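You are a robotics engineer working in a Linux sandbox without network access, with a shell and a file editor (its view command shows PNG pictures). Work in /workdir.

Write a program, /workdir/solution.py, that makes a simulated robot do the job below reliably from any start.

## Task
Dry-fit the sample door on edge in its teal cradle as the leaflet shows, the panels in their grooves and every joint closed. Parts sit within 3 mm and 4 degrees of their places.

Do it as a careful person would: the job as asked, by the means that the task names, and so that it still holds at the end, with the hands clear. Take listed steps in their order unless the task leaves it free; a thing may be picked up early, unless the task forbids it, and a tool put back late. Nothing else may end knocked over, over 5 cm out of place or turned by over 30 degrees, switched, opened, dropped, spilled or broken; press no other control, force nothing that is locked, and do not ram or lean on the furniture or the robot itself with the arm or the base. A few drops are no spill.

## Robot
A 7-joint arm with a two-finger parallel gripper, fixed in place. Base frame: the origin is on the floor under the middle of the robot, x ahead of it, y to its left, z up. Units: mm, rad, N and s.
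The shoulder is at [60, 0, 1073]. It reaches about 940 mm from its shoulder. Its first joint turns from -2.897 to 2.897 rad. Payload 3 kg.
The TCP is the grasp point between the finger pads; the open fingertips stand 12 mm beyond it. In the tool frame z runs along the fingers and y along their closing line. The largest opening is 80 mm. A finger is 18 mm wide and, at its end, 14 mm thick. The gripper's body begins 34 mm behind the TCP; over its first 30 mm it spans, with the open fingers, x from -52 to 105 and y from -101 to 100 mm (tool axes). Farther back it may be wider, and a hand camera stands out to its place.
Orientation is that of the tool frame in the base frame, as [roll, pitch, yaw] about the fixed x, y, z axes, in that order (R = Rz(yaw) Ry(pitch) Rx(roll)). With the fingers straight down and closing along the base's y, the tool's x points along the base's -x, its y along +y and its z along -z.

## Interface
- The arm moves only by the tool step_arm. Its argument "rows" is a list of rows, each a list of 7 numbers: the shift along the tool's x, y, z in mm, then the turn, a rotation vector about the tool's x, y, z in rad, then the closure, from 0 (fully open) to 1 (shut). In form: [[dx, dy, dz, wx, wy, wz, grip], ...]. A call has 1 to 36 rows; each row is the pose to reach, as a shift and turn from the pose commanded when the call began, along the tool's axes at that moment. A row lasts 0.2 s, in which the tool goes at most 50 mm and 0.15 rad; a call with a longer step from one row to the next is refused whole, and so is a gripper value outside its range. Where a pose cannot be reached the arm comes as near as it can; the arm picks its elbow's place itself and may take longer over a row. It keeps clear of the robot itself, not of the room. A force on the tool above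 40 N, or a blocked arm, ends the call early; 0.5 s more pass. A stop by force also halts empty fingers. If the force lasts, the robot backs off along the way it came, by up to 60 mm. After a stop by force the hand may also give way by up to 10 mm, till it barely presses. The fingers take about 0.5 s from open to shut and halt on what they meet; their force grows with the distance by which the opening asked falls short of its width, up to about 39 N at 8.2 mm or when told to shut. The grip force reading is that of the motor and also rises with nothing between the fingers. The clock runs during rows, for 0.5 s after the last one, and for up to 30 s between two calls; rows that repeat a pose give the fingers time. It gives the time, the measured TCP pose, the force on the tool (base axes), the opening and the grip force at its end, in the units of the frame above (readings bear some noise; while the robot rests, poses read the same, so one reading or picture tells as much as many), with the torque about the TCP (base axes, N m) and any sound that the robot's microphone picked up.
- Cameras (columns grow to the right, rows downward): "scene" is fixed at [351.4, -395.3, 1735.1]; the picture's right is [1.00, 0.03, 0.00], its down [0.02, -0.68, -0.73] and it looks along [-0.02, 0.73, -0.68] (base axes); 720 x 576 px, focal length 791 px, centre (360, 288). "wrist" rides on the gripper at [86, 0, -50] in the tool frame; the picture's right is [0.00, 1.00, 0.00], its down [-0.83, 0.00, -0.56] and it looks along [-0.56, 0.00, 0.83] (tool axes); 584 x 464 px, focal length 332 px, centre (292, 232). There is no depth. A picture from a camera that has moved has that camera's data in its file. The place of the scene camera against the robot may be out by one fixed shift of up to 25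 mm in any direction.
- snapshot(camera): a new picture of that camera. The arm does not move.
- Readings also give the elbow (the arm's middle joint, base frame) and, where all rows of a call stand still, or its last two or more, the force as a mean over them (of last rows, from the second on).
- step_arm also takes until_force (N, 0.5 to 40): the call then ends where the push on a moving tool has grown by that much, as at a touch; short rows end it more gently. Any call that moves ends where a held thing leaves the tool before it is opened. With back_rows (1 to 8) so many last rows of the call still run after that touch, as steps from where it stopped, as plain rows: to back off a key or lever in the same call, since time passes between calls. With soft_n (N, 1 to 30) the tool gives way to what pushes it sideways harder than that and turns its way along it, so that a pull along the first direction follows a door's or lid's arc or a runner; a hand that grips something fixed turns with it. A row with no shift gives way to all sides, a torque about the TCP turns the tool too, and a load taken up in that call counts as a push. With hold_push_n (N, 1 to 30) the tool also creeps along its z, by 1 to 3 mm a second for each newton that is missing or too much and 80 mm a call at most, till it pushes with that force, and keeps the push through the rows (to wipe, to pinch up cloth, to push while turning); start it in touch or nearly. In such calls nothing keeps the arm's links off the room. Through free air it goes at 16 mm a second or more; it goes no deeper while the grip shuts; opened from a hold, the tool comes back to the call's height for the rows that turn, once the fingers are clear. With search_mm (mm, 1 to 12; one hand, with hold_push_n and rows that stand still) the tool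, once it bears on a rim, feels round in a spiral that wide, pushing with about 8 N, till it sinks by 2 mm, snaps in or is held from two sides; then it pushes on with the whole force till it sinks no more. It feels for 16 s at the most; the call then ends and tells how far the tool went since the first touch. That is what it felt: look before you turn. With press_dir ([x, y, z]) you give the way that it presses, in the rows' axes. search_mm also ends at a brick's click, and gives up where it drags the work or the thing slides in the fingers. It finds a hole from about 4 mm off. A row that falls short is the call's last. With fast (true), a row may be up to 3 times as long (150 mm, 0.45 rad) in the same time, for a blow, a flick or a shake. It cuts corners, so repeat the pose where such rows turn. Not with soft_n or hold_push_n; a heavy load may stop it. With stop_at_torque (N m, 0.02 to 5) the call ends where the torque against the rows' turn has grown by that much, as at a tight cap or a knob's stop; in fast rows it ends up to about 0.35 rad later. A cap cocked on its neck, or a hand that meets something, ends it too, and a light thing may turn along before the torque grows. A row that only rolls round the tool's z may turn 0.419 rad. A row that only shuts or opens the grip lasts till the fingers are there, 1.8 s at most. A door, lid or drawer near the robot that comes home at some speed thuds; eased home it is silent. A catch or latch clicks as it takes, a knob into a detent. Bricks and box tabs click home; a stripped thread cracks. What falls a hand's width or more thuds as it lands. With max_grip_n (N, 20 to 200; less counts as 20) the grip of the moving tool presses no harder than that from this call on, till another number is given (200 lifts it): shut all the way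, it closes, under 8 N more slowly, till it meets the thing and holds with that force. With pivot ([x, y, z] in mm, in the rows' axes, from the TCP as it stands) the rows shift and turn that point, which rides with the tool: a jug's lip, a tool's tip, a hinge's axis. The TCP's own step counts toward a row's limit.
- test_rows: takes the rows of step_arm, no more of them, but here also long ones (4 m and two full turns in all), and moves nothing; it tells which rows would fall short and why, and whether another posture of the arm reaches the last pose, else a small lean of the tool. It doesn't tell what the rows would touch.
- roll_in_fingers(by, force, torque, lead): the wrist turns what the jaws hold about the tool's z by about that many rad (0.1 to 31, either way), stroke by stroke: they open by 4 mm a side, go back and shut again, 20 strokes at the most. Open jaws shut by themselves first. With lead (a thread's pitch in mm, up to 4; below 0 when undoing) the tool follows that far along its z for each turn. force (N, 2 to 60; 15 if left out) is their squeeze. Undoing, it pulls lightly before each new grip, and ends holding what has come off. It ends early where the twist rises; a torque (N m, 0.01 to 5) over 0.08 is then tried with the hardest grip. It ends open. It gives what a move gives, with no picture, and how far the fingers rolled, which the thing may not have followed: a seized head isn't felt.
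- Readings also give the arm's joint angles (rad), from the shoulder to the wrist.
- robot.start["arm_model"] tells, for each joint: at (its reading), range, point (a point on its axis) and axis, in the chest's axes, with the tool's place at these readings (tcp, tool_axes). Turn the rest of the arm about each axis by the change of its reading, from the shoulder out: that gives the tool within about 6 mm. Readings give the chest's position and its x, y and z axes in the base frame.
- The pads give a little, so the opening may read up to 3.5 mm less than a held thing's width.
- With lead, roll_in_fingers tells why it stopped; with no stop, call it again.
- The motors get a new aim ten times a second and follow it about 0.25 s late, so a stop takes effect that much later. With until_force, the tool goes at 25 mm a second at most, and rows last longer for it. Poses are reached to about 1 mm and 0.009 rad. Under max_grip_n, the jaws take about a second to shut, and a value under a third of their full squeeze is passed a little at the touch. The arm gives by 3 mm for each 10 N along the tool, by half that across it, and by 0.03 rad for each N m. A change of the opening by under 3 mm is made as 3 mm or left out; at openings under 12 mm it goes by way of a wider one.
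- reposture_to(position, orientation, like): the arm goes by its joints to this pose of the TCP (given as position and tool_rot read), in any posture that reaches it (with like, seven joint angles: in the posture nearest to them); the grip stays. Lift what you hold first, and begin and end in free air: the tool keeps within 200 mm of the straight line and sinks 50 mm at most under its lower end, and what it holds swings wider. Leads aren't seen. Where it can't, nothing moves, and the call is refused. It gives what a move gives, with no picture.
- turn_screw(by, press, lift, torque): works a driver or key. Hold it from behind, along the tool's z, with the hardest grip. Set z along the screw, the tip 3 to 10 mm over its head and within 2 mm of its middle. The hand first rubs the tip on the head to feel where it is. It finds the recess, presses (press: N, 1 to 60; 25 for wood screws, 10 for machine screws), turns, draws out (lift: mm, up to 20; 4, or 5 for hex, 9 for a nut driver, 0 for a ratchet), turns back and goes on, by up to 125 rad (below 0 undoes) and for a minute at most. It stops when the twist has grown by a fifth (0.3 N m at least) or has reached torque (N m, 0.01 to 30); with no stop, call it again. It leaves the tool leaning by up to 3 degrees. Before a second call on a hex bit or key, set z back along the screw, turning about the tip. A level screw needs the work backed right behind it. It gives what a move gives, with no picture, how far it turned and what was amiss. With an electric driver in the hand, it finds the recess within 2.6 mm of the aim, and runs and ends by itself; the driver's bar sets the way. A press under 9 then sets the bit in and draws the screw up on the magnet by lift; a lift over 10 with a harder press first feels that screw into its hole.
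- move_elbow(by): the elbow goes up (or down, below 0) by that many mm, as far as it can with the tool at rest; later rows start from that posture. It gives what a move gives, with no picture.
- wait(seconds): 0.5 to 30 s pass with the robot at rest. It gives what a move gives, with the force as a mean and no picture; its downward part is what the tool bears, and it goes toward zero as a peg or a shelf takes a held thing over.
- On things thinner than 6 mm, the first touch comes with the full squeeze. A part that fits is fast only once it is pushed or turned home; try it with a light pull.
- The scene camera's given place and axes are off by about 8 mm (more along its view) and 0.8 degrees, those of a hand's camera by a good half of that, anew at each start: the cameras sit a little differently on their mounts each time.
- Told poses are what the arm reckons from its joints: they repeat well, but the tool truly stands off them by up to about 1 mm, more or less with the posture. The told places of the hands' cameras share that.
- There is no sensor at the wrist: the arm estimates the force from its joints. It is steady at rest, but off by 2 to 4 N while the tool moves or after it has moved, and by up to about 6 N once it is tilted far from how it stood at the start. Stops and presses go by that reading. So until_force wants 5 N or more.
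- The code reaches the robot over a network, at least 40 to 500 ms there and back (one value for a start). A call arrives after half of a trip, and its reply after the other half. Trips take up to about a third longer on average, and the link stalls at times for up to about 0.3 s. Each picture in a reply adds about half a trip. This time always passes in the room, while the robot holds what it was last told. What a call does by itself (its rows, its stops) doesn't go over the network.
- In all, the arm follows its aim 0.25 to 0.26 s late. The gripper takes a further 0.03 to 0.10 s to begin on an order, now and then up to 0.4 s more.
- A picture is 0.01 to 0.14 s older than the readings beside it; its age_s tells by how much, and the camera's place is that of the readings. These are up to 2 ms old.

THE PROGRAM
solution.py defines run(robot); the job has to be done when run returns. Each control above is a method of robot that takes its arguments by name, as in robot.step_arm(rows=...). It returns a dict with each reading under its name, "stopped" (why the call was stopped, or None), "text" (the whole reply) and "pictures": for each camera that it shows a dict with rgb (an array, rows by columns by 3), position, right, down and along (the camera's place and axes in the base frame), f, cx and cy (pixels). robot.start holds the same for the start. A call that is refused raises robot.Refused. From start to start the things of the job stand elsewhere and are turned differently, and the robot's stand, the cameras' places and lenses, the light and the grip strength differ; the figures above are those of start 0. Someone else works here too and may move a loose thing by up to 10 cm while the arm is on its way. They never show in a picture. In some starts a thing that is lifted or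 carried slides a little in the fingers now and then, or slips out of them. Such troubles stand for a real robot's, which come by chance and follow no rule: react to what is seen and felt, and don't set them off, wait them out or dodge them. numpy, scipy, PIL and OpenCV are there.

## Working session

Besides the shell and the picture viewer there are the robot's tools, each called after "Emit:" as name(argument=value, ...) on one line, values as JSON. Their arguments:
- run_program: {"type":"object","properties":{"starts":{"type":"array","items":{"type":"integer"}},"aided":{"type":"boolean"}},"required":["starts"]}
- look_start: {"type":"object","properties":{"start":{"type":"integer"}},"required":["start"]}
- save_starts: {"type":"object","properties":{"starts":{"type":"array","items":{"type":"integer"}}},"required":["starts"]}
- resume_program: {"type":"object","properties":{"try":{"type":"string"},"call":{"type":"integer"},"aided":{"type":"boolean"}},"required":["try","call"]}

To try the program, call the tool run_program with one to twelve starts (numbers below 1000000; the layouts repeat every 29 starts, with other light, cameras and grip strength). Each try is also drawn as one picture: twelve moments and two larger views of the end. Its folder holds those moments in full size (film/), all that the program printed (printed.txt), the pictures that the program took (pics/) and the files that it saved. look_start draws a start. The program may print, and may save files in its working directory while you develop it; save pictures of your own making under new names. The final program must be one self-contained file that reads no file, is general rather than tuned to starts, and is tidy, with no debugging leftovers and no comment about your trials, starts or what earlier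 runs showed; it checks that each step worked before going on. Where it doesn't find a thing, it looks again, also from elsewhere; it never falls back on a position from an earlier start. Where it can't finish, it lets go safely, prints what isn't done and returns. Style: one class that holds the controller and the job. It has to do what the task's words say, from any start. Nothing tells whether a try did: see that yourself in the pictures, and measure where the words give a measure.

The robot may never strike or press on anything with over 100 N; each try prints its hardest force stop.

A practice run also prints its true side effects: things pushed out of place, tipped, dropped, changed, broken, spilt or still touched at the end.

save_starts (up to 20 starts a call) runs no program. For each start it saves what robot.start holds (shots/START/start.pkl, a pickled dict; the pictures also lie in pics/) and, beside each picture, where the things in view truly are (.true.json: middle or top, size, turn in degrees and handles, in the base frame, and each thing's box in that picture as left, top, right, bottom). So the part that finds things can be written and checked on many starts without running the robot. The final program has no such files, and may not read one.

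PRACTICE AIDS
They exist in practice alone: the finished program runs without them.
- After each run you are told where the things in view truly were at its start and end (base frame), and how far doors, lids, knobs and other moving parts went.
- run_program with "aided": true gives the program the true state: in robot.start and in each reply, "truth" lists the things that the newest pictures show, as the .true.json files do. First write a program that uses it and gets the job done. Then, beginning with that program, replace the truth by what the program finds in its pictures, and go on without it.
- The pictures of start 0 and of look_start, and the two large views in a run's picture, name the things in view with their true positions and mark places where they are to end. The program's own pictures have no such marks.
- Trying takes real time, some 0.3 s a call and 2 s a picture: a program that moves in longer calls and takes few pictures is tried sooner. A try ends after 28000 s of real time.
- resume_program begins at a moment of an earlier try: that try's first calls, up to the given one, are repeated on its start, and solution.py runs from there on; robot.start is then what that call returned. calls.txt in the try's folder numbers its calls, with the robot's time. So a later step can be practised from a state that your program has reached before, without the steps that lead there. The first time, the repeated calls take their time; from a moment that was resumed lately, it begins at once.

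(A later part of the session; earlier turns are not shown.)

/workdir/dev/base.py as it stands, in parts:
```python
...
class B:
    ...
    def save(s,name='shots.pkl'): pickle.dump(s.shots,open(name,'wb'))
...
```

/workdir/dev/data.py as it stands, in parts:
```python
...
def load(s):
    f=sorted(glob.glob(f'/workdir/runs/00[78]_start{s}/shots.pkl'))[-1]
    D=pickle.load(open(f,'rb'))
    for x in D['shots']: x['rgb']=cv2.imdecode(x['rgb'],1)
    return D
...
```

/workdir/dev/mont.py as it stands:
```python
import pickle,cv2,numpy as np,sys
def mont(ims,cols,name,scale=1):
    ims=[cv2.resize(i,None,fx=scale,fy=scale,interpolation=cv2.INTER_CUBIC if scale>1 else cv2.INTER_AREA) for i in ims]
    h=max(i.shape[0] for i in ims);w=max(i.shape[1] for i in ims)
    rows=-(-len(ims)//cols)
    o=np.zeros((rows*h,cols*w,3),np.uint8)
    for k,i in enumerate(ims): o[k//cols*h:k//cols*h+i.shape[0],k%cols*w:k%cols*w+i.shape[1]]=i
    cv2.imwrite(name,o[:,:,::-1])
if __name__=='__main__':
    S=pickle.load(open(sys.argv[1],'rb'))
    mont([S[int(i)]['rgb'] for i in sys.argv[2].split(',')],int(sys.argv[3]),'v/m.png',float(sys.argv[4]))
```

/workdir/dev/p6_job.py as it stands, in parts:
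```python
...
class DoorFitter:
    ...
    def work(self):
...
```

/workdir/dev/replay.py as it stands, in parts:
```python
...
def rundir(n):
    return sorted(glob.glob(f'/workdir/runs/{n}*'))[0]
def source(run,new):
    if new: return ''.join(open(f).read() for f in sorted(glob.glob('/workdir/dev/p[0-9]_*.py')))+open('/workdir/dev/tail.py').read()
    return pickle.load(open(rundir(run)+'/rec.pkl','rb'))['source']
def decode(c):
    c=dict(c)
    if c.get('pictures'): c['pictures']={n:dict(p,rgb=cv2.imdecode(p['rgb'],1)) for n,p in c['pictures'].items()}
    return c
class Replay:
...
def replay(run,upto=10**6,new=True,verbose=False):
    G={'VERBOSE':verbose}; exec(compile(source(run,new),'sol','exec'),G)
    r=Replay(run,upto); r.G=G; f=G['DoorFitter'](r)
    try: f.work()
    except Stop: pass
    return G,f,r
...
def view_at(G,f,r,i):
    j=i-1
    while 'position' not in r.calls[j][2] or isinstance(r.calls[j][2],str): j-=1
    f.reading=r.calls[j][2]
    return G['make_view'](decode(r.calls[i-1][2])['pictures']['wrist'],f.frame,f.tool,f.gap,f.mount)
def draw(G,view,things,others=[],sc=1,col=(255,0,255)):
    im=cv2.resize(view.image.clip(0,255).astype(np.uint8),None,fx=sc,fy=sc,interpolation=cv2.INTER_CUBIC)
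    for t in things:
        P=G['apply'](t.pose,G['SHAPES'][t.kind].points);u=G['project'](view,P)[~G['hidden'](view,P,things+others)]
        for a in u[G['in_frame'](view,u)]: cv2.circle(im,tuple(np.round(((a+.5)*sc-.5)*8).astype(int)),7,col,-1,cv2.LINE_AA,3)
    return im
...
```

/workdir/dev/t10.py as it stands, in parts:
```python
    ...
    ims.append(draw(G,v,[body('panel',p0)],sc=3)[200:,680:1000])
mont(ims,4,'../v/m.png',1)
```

```bash
cd /workdir/dev; python - <<'P'
import json
for x in json.load(open('../shots/0/pics/000_scene.true.json'))['things']: print(x['name'],x['size'])
P
python tr.py 012 55 56; python tr.py 012 79 79;python tr.py 012 106 106; python tr.py 012 120 120; python tr.py 012 140 177 | cut -c1-260
cat > t14.py <<'P'
from replay import *
G,f,r=replay('012',163,False)
v=view_at(G,f,r,163); G['fit']([v],[G['body']('kit',np.eye(4),G['FIXED'])],f.parts,[5,3,2,1.5],settle=True)
a=cv2.resize(decode(r.calls[162][2])['pictures']['wrist']['rgb'],None,fx=3,fy=3,interpolation=cv2.INTER_CUBIC)[::-1,::-1][350:950]
b=draw(G,v,f.parts,[G['KIT']],3)[::-1,::-1][350:950]
from PIL import Image
Image.fromarray(np.vstack([a,b])).save('../v/m.png')
P
python t14.py
```

```text
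door stile [320.0, 19.0, 45.0]
door stile [320.0, 19.0, 45.0]
end rail [45.0, 19.0, 128.0]
mid rail [45.0, 19.0, 128.0]
end rail [45.0, 19.0, 128.0]
door panel [110.0, 6.0, 129.0]
door panel [110.0, 6.0, 129.0]
door cradle [370.0, 90.0, 90.0]
sample door kit board [880.0, 320.0, 47.0]
55 wrist sti[ 0.7  0.7 32. ]0/0 end[-137.9    0.7  110. ]0/180
56 repo [310.7  51.3 184. ] F [0.8 0.6 0. ] T [-0.06  0.06 -0.08] 80.0   
79 wrist sti[ 0.7  0.7 32. ]0/0 end[-137.9    0.7  110. ]0/180 pan[-69.3  -0.  109. ]0/0
106 wrist sti[ 0.  0. 32.]0/0 mid[ 54.4  -0.7 110. ]-180/0 end[-138.6   -0.   110. ]0/180 pan[-69.3  -0.  109. ]0/0
120 wrist sti[ 0.  0. 32.]0/0 mid[  0.   0. 110.]-180/0 end[-138.6   -0.   110. ]0/180 pan[-69.3  -0.  109. ]0/0
140 wrist sti[ 0.  0. 32.]0/0 end[137.2   0.  110. ]-179/0 mid[ -0.7   0.7 110. ]-180/0 end[-138.6   -0.   110. ]0/180 pan[-70.    0.7 109. ]0/0
141 repo [309.7 -60.  184.5] F [ 1.6 -1.3 -1.6] T [0.03 0.2  0.01] 80.0   
142 wrist sti[ 0.  0. 32.]0/0 end[137.2   0.  110. ]-179/0 mid[ -0.7   0.7 110. ]-180/0 end[-138.6   -0.   110. ]0/180 pan[-70.    0.7 109. ]0/0
143 step [309.6 -59.9 184.6] F [ 1.5 -1.3 -1.4] T [0.03 0.18 0.01] 28.4   [0. 0. 0.]
144 step [310.  -59.7 150.7] F [ 1.6  0.5 -1.3] T [-0.08  0.27  0.09] 28.4   [ 0.1  0.7 33.9]
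145 step [311.  -60.1 115.5] F [-0.3 -0.   0.1] T [-0.02 -0.01  0.01] 28.4   [-0.  -0.1 35. ]
146 step [310.9 -60.  115.7] F [0.1 0.2 0. ] T [ 0.04  0.   -0.01] 6.0   [0. 0. 0.]
147 step [310.5 -60.5 182.3] F [ 1.7  0.4 -2.7] T [-0.02  0.32  0.05] 6.0   [  0.    0.1 -67. ]
148 step [310.3 -59.9 273.1] F [ 1.1  0.3 -1.4] T [0.02 0.12 0.03] 6.0   [  0.1   0.2 -90. ]
149 repo [ 70.5   0.5 418.5] F [ 2.4  0.4 -2.1] T [-0.06  0.29 -0.01] 6.0   
150 step [ 68.4   0.7 329.7] F [ 1.7  0.4 -1.3] T [-0.08  0.18 -0.06] 6.0   [-0.  0. 90.]
151 scene sti[ 0.  0. 32.]0/0 end[137.2   0.  110. ]-179/0 mid[ -0.7   0.7 110. ]-180/0 end[-138.6   -0.   110. ]0/180 pan[ 67.2   0.7 278. ]0/0 pan[-70.    0.7 109. ]0/0
152 wrist sti[ 0.  0. 32.]0/0 end[137.2   0.  110. ]-179/0 mid[ -0.7   0.7 110. ]-180/0 end[-138.6   -0.   110. ]0/180 pan[ 67.2   0.7 278. ]0/0 pan[-70.    0.7 109. ]0/0
153 step [ 68.    0.3 297.3] F [ 2.  -0.3 -1. ] T [-0.01  0.34 -0.04] 6.0   [-0.6  0.2 32.6]
154 scene sti[ 0.  0. 32.]0/0 end[137.2   0.  110. ]-179/0 mid[ -0.7   0.7 110. ]-180/0 end[-138.6   -0.   110. ]0/180 pan[ 67.2   0.7 246. ]0/0 pan[-70.    0.7 109. ]0/0
155 wrist sti[ 0.  0. 32.]0/0 end[137.2   0.  110. ]-179/0 mid[ -0.7   0.7 110. ]-180/0 end[-138.6   -0.   110. ]0/180 pan[ 67.2   0.7 246. ]0/0 pan[-70.    0.7 109. ]0/0
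156 step [ 68.1   0.5 293.8] F [ 1.9 -1.3 -1.8] T [0.12 0.33 0.05] 6.0   [0.1 0.1 3.2]
157 step [ 67.8   0.5 169.6] F [-0.   0.1 -0.5] T [-0.06  0.17 -0.01] 6.0   [ -0.1   0.2 124.7]
158 step [ 67.7   1.3 160.6] F [ 2.1  0.6 -1.2] T [-0.01  0.19  0.07] 6.0 stopped in row 5: the force on the tool changed by  [-0.   0.  17.3]
159 step [ 67.9   0.7 160.4] F [ 0.5  0.6 -2.2] T [-0.01  0.06  0.02] 20.0   [0. 0. 0.]
160 step [ 68.2   0.4 205.8] F [1.1 0.6 0. ] T [-0.07  0.21  0.08] 20.0   [  0.   -0.1 -45. ]
161 step [ 68.2   0.3 205.6] F [1.  0.8 0. ] T [-0.08  0.2   0.08] 79.8   [0. 0. 0.]
162 repo [  -0.1 -158.   259.6] F [ 1.  -1.  -0.6] T [ 0.17  0.23 -0.03] 79.8   
163 wrist sti[ 0.  0. 32.]0/0 end[137.2   0.  110. ]-180/0 mid[ -1.4  -0.  110. ]-180/0 end[-138.6   -0.   110. ]0/180 pan[ 66.5   0.  109. ]0/0 pan[-70.    0.7 109. ]0/0
164 repo [ 67.5   1.5 230.5] F [ 1.3 -0.1  1.1] T [ 0.04  0.2  -0.02] 79.8   
165 wrist sti[ 0.  0. 32.]0/0 end[137.2   0.  110. ]-180/0 mid[ -1.4  -0.  110. ]-180/0 end[-138.6   -0.   110. ]0/180 pan[ 66.5   0.  109. ]0/0 pan[-70.    0.7 109. ]0/0
166 step [ 67.4   1.5 230.7] F [ 1.5 -0.4  1. ] T [ 0.05  0.22 -0.02] 28.4   [0. 0. 0.]
167 step [ 66.8   1.3 194.6] F [ 1.8  0.6 -1.9] T [-0.05  0.13 -0.01] 28.4   [ 0.2  0.4 35.4]
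168 step [ 67.    1.3 159.4] F [ 1.6 -0.8 -1.9] T [ 0.1   0.27 -0.05] 28.4   [ 1.  -0.2 35. ]
169 step [ 66.9   1.1 159.6] F [ 0.9 -1.5 -1.1] T [ 0.17  0.2  -0.08] 6.0   [0. 0. 0.]
170 step [ 65.3   0.3 161.3] F [ 0.8  0.7 -2.4] T [-0.05  0.18 -0.03] 6.0   [-1.4  1.  -1.5]
171 step [ 67.5   0.3 161.2] F [ 1.2  1.1 -2.4] T [-0.2   0.34  0.03] 6.0   [ 2.6  0.  -0. ]
172 step [ 67.7   0.5 160.7] F [ 2.   1.1 -0.5] T [-0.08  0.38  0.03] 6.0   [ 0.  -0.   1.5]
173 step [ 67.6   0.7 159.9] F [ 1.8  0.2 -2. ] T [-0.06  0.31  0.09] 20.0   [0. 0. 0.]
174 step [ 67.8   0.1 204.9] F [-0.6 -0.  -1.6] T [-0.01  0.01  0.02] 20.0   [ -0.1   0.1 -45. ]
175 step [ 67.9   0.3 205.1] F [-0.1 -0.3 -0.8] T [0.02 0.05 0.02] 80.0   [0. 0. 0.]
176 repo [  -0.4 -158.   260.1] F [ 0.4 -1.4  0.4] T [ 0.26  0.13 -0.01] 80.0   
177 wrist sti[ 0.  0. 32.]0/0 end[137.9   0.7 110. ]-180/0 mid[ -1.4  -0.  110. ]-180/0 end[-138.6   -0.   110. ]0/180 pan[ 69.3   0.  109. ]0/0 pan[-70.7  -0.  109. ]0/0
```

View /workdir/v/m.png

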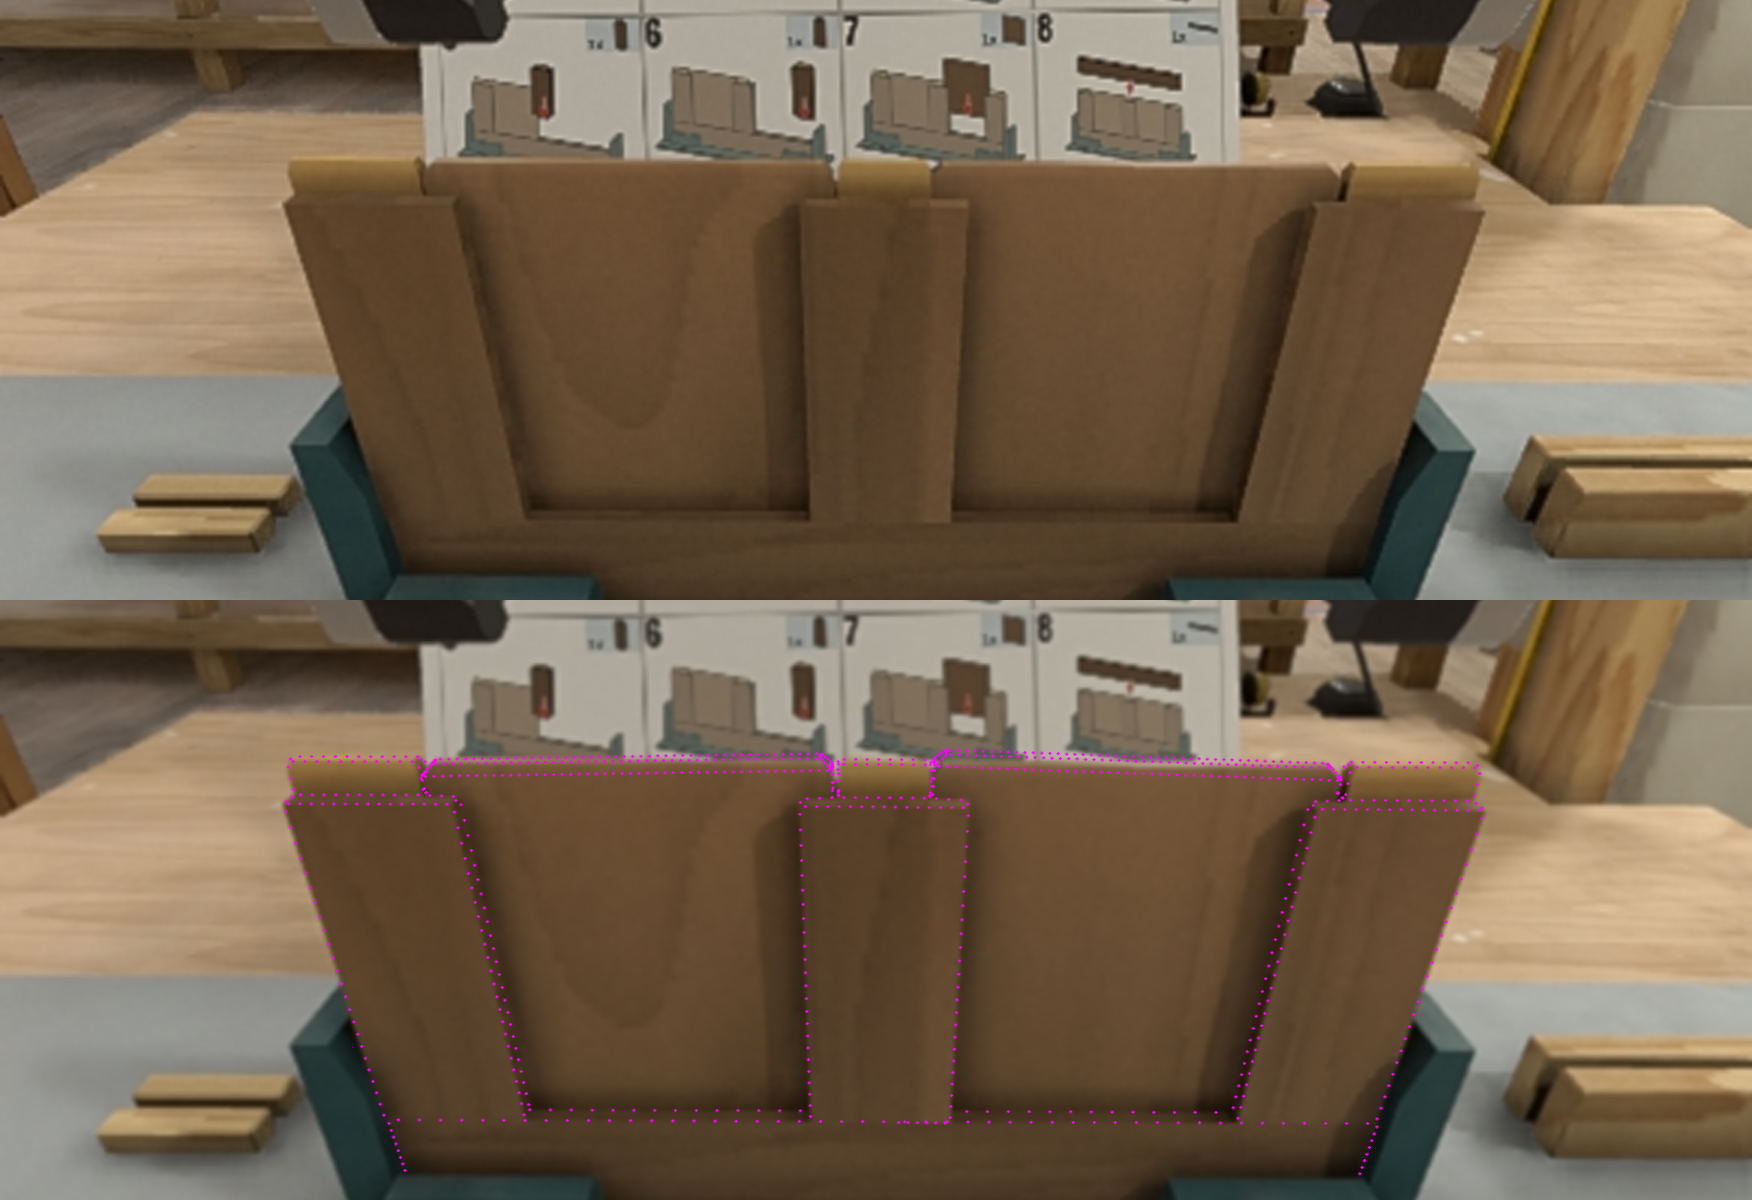

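```bash
cd /workdir/dev; python - <<'P'
from replay import *
R=pickle.load(open(rundir('012')+'/rec.pkl','rb'))
for i in list(range(38,44))+list(range(85,102))+list(range(126,130)):
    n,k,r=R['calls'][i-1]
    print(i,n,np.round(k.get('like',[]),2),r if isinstance(r,str) else (np.array(r.get('joint angles',[])),r.get('time_s')))
print(R['calls'][87][2]['text'])
print(R['calls'][157][2]['text'])
print(R['start']['arm_model']['range'])
P
python replay.py pics 012 81,95,96,99,108,122,130,155 4 0.8
```

```text
38 step_arm [] (array([ 1.98,  1.09, -0.34,  1.32, -0.41,  1.18, -0.85]), 77.2)
39 step_arm [] (array([ 2.01,  1.  , -0.37,  1.38, -0.4 ,  1.21, -0.89]), 79.2)
40 step_arm [] (array([ 2.02,  0.92, -0.38,  1.41, -0.42,  1.25, -0.91]), 80.4)
41 reposture_to [ 2.19  0.49 -1.02  2.2  -0.06 -0.02  0.66] (array([ 2.19,  0.48, -1.01,  2.2 , -0.06, -0.02,  0.65]), 84.4)
42 step_arm [] (array([ 2.1 ,  0.56, -0.92,  2.2 , -0.04, -0.1 ,  0.68]), 85.6)
43 snapshot [] (array([], dtype=float64), None)
85 step_arm [] (array([ 1.75,  0.65, -0.18,  2.13, -1.7 ,  0.55, -0.49]), 151.5)
86 step_arm [] (array([ 1.75,  0.56, -0.18,  2.19, -1.64,  0.56, -0.57]), 153.3)
87 reposture_to [ 0.68  0.23  0.42  1.81  2.43 -0.44 -2.32] it found no way there; nothing moved
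88 reposture_to [ 1.21  0.39  0.12  2.    0.39  0.06 -1.45] (array([ 1.14,  0.39,  0.18,  2.  ,  0.29,  0.05, -1.38]), 157.3)
89 reposture_to [ 0.68  0.23  0.42  1.81  2.43 -0.44 -2.32] it found no way there; nothing moved
90 reposture_to [ 0.91  0.31  0.3   1.91  1.36 -0.19 -1.85] (array([ 0.89,  0.31,  0.33,  1.94,  1.23, -0.2 , -1.72]), 159.9)
91 reposture_to [ 0.68  0.23  0.42  1.81  2.43 -0.44 -2.32] it found no way there; nothing moved
92 reposture_to [ 0.78  0.27  0.37  1.88  1.83 -0.32 -2.02] (array([ 0.82,  0.27,  0.33,  1.87,  1.86, -0.32, -2.05]), 161.9)
93 reposture_to [ 0.68  0.23  0.42  1.81  2.43 -0.44 -2.32] (array([ 0.67,  0.23,  0.43,  1.81,  2.41, -0.44, -2.31]), 163.6)
94 step_arm [] (array([ 1.76,  0.51, -0.73,  2.03,  2.32,  0.04, -1.88]), 165.7)
95 snapshot [] (array([], dtype=float64), None)
96 snapshot [] (array([], dtype=float64), None)
97 step_arm [] (array([ 1.74,  0.58, -0.71,  2.02,  2.33,  0.07, -1.85]), 168.2)
98 snapshot [] (array([], dtype=float64), None)
99 snapshot [] (array([], dtype=float64), None)
100 step_arm [] (array([ 1.74,  0.59, -0.72,  2.02,  2.35,  0.08, -1.86]), 170.0)
101 step_arm [] (array([ 1.76,  0.64, -0.74,  2.01,  2.39,  0.11, -1.87]), 173.1)
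126 step_arm [] (array([ 1.92,  1.13, -0.34,  1.31, -0.83,  0.58, -1.23]), 216.9)
127 step_arm [] (array([ 1.93,  1.05, -0.35,  1.37, -0.81,  0.59, -1.27]), 218.7)
128 reposture_to [ 1.45  0.3  -0.54  2.11  2.08  0.01 -1.87] (array([ 1.44,  0.3 , -0.53,  2.11,  2.06,  0.01, -1.86]), 224.2)
129 snapshot [] (array([], dtype=float64), None)
time_s: 157.3
position: [259.2, 687.4, 1002.2]
tool_rot: [-2.536, 0.382, -0.644]
force: [-1.8, -1.3, -0.4]
torque: [0.28, -0.16, -0.09]
finger_gap: 45.0
grip_force: 38.8
joint angles: [1.143, 0.394, 0.183, 2.005, 0.293, 0.052, -1.377]
elbow: [128.0, 184.9, 1333.0]
chest position: [0.1, -0.1, 1073.2]
chest axes: [[1.0, 0.0, 0.0], [0.0, 1.0, 0.0], [0.0, 0.0, 1.0]]
time_s: 276.8
position: [451.8, 483.0, 892.6]
tool_rot: [3.14, 0.002, -0.784]
force: [1.9, -1.1, -1.2]
torque: [0.13, 0.14, 0.07]
finger_gap: 6.0
grip_force: 38.5
joint angles: [0.885, 0.445, 0.005, 1.941, 0.0, 0.757, -1.47]
elbow: [193.0, 163.0, 1323.0]
joints allow a turn about the tool's z of: [4.189, -2.793]
chest position: [0.0, -0.1, 1073.2]
chest axes: [[1.0, 0.0, 0.0], [0.0, 1.0, 0.0], [0.0, 0.0, 1.0]]
stopped in row 5: the force on the tool changed by as much as was asked; the commanded pose now lies on the row's line, as far along as the tool got
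[[-2.86234, 2.86234], [-1.72788, 1.72788], [-2.86234, 2.86234], [0.10472, 3.03687], [-2.86234, 2.86234], [-0.57596, 3.12414], [-3.64774, 2.07694]]
```

View /workdir/v/m.png

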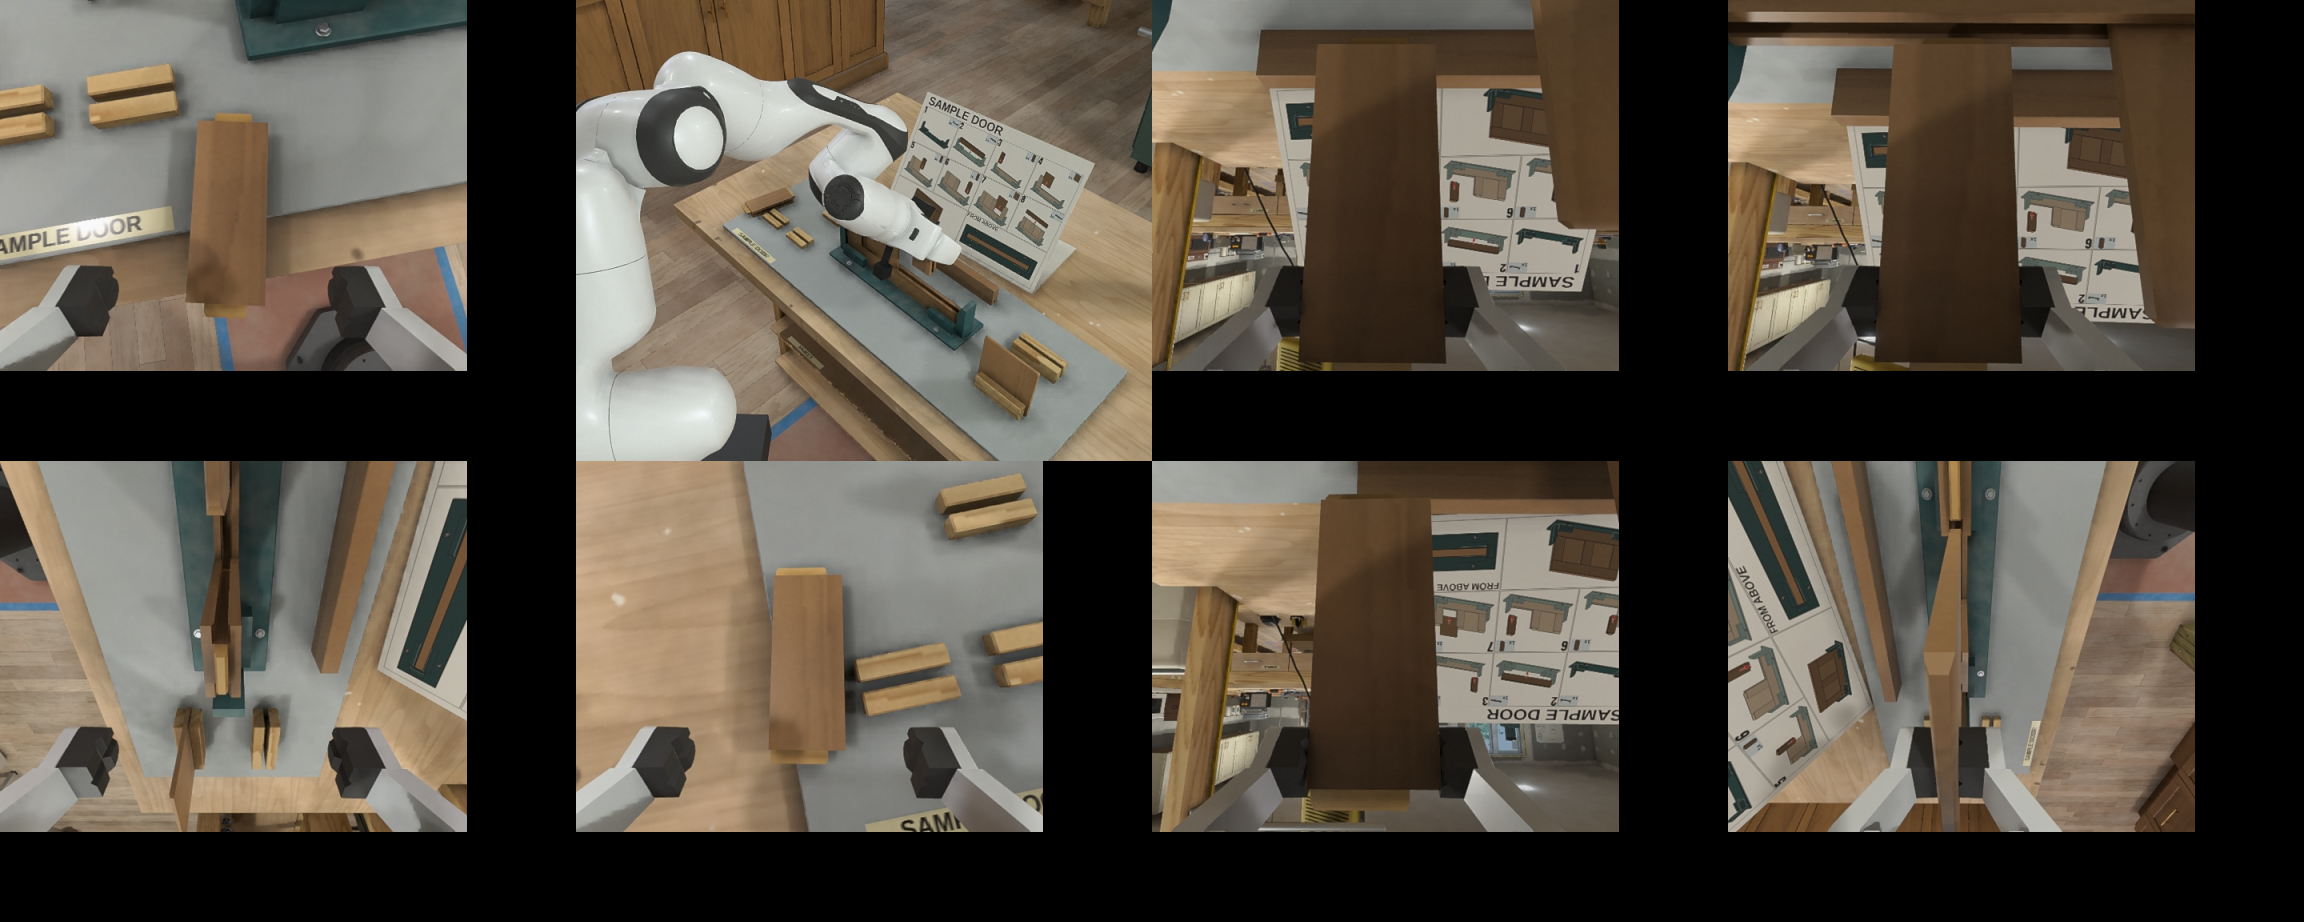

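```bash
cd /workdir/dev; cat > ov.py <<'P'
# overlay of beliefs right after given snapshot calls: ov.py RUN ids [new] 
from replay import *
def overlays(run,ids,new=False,sc=1.5,rot=False):
    G={'VERBOSE':False}; exec(compile(source(run,new),'sol','exec'),G)
    out=[]; last={}
    look=G['DoorFitter'].look
    def l(self,*a,**k):
        v=look(self,*a,**k); last[r.i]=v; return v
    G['DoorFitter'].look=l
    class R2(Replay):
        def __getattr__(s,name):
            c=Replay.__getattr__(s,name)
            def call(**k):
                if s.i in ids and s.i in last:
                    im=draw(G,last.pop(s.i),f.parts,[G['KIT']],sc); out.append(np.ascontiguousarray(im[::-1,::-1]) if rot else im)
                return c(**k)
            return call
    r=R2(run,max(ids)); r.G=G; f=G['DoorFitter'](r)
    try: f.work()
    except Stop: pass
    except Exception as e: print('exc',e)
    for i in ids:
        if i in last: out.append(draw(G,last.pop(i),f.parts,[G['KIT']],sc))
    return out
if __name__=='__main__':
    ids=[int(x) for x in sys.argv[2].split(',')]
    mont(overlays(sys.argv[1],ids,'new' in sys.argv,1.5,'rot' in sys.argv),min(len(ids),2) if len(ids)<5 else 3,'/workdir/v/m.png',1 if len(ids)<5 else 0.75)
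P
python ov.py 012 81,99,47,133; python tr.py 012 99 106 | cut -c1-200
```

```text
99 wrist sti[ 0.7  0.7 32. ]0/0 mid[ 54.4  -0.7 127. ]-180/2 pan[-69.3  -0.  109. ]0/0
100 step [ 54.2  -2.8 165.4] F [ 0.4 -2.5  0. ] T [0.24 0.07 0.04] 45.0   [1.9 0.3 2. ]
101 step [ 54.2  -1.8 150.7] F [ 0.4 -1.2  1.8] T [ 0.28  0.07 -0.02] 45.0 stopped in row 12: the force on the tool changed b  [15.2  0.1 15.9]
102 step [ 53.6  -2.5 151. ] F [ 0.4 -1.8  1.1] T [ 0.13  0.08 -0.06] 59.0   [0. 0. 0.]
103 step [ 54.2  -2.3 195.8] F [-0.5 -2.8  0.1] T [ 0.29  0.05 -0.14] 59.0   [-31.1  -0.2 -32.5]
104 step [ 54.2  -2.1 195.8] F [-0.7 -2.7  0.1] T [ 0.28  0.02 -0.14] 80.0   [0. 0. 0.]
105 repo [   0.  -157.8  259.1] F [ 0.8 -0.4 -0.6] T [ 0.15  0.12 -0.05] 80.0   
106 wrist sti[ 0.  0. 32.]0/0 mid[ 54.4  -0.7 110. ]-180/0 end[-138.6   -0.   110. ]0/180 pan[-69.3  -0.  109. ]0/0
```

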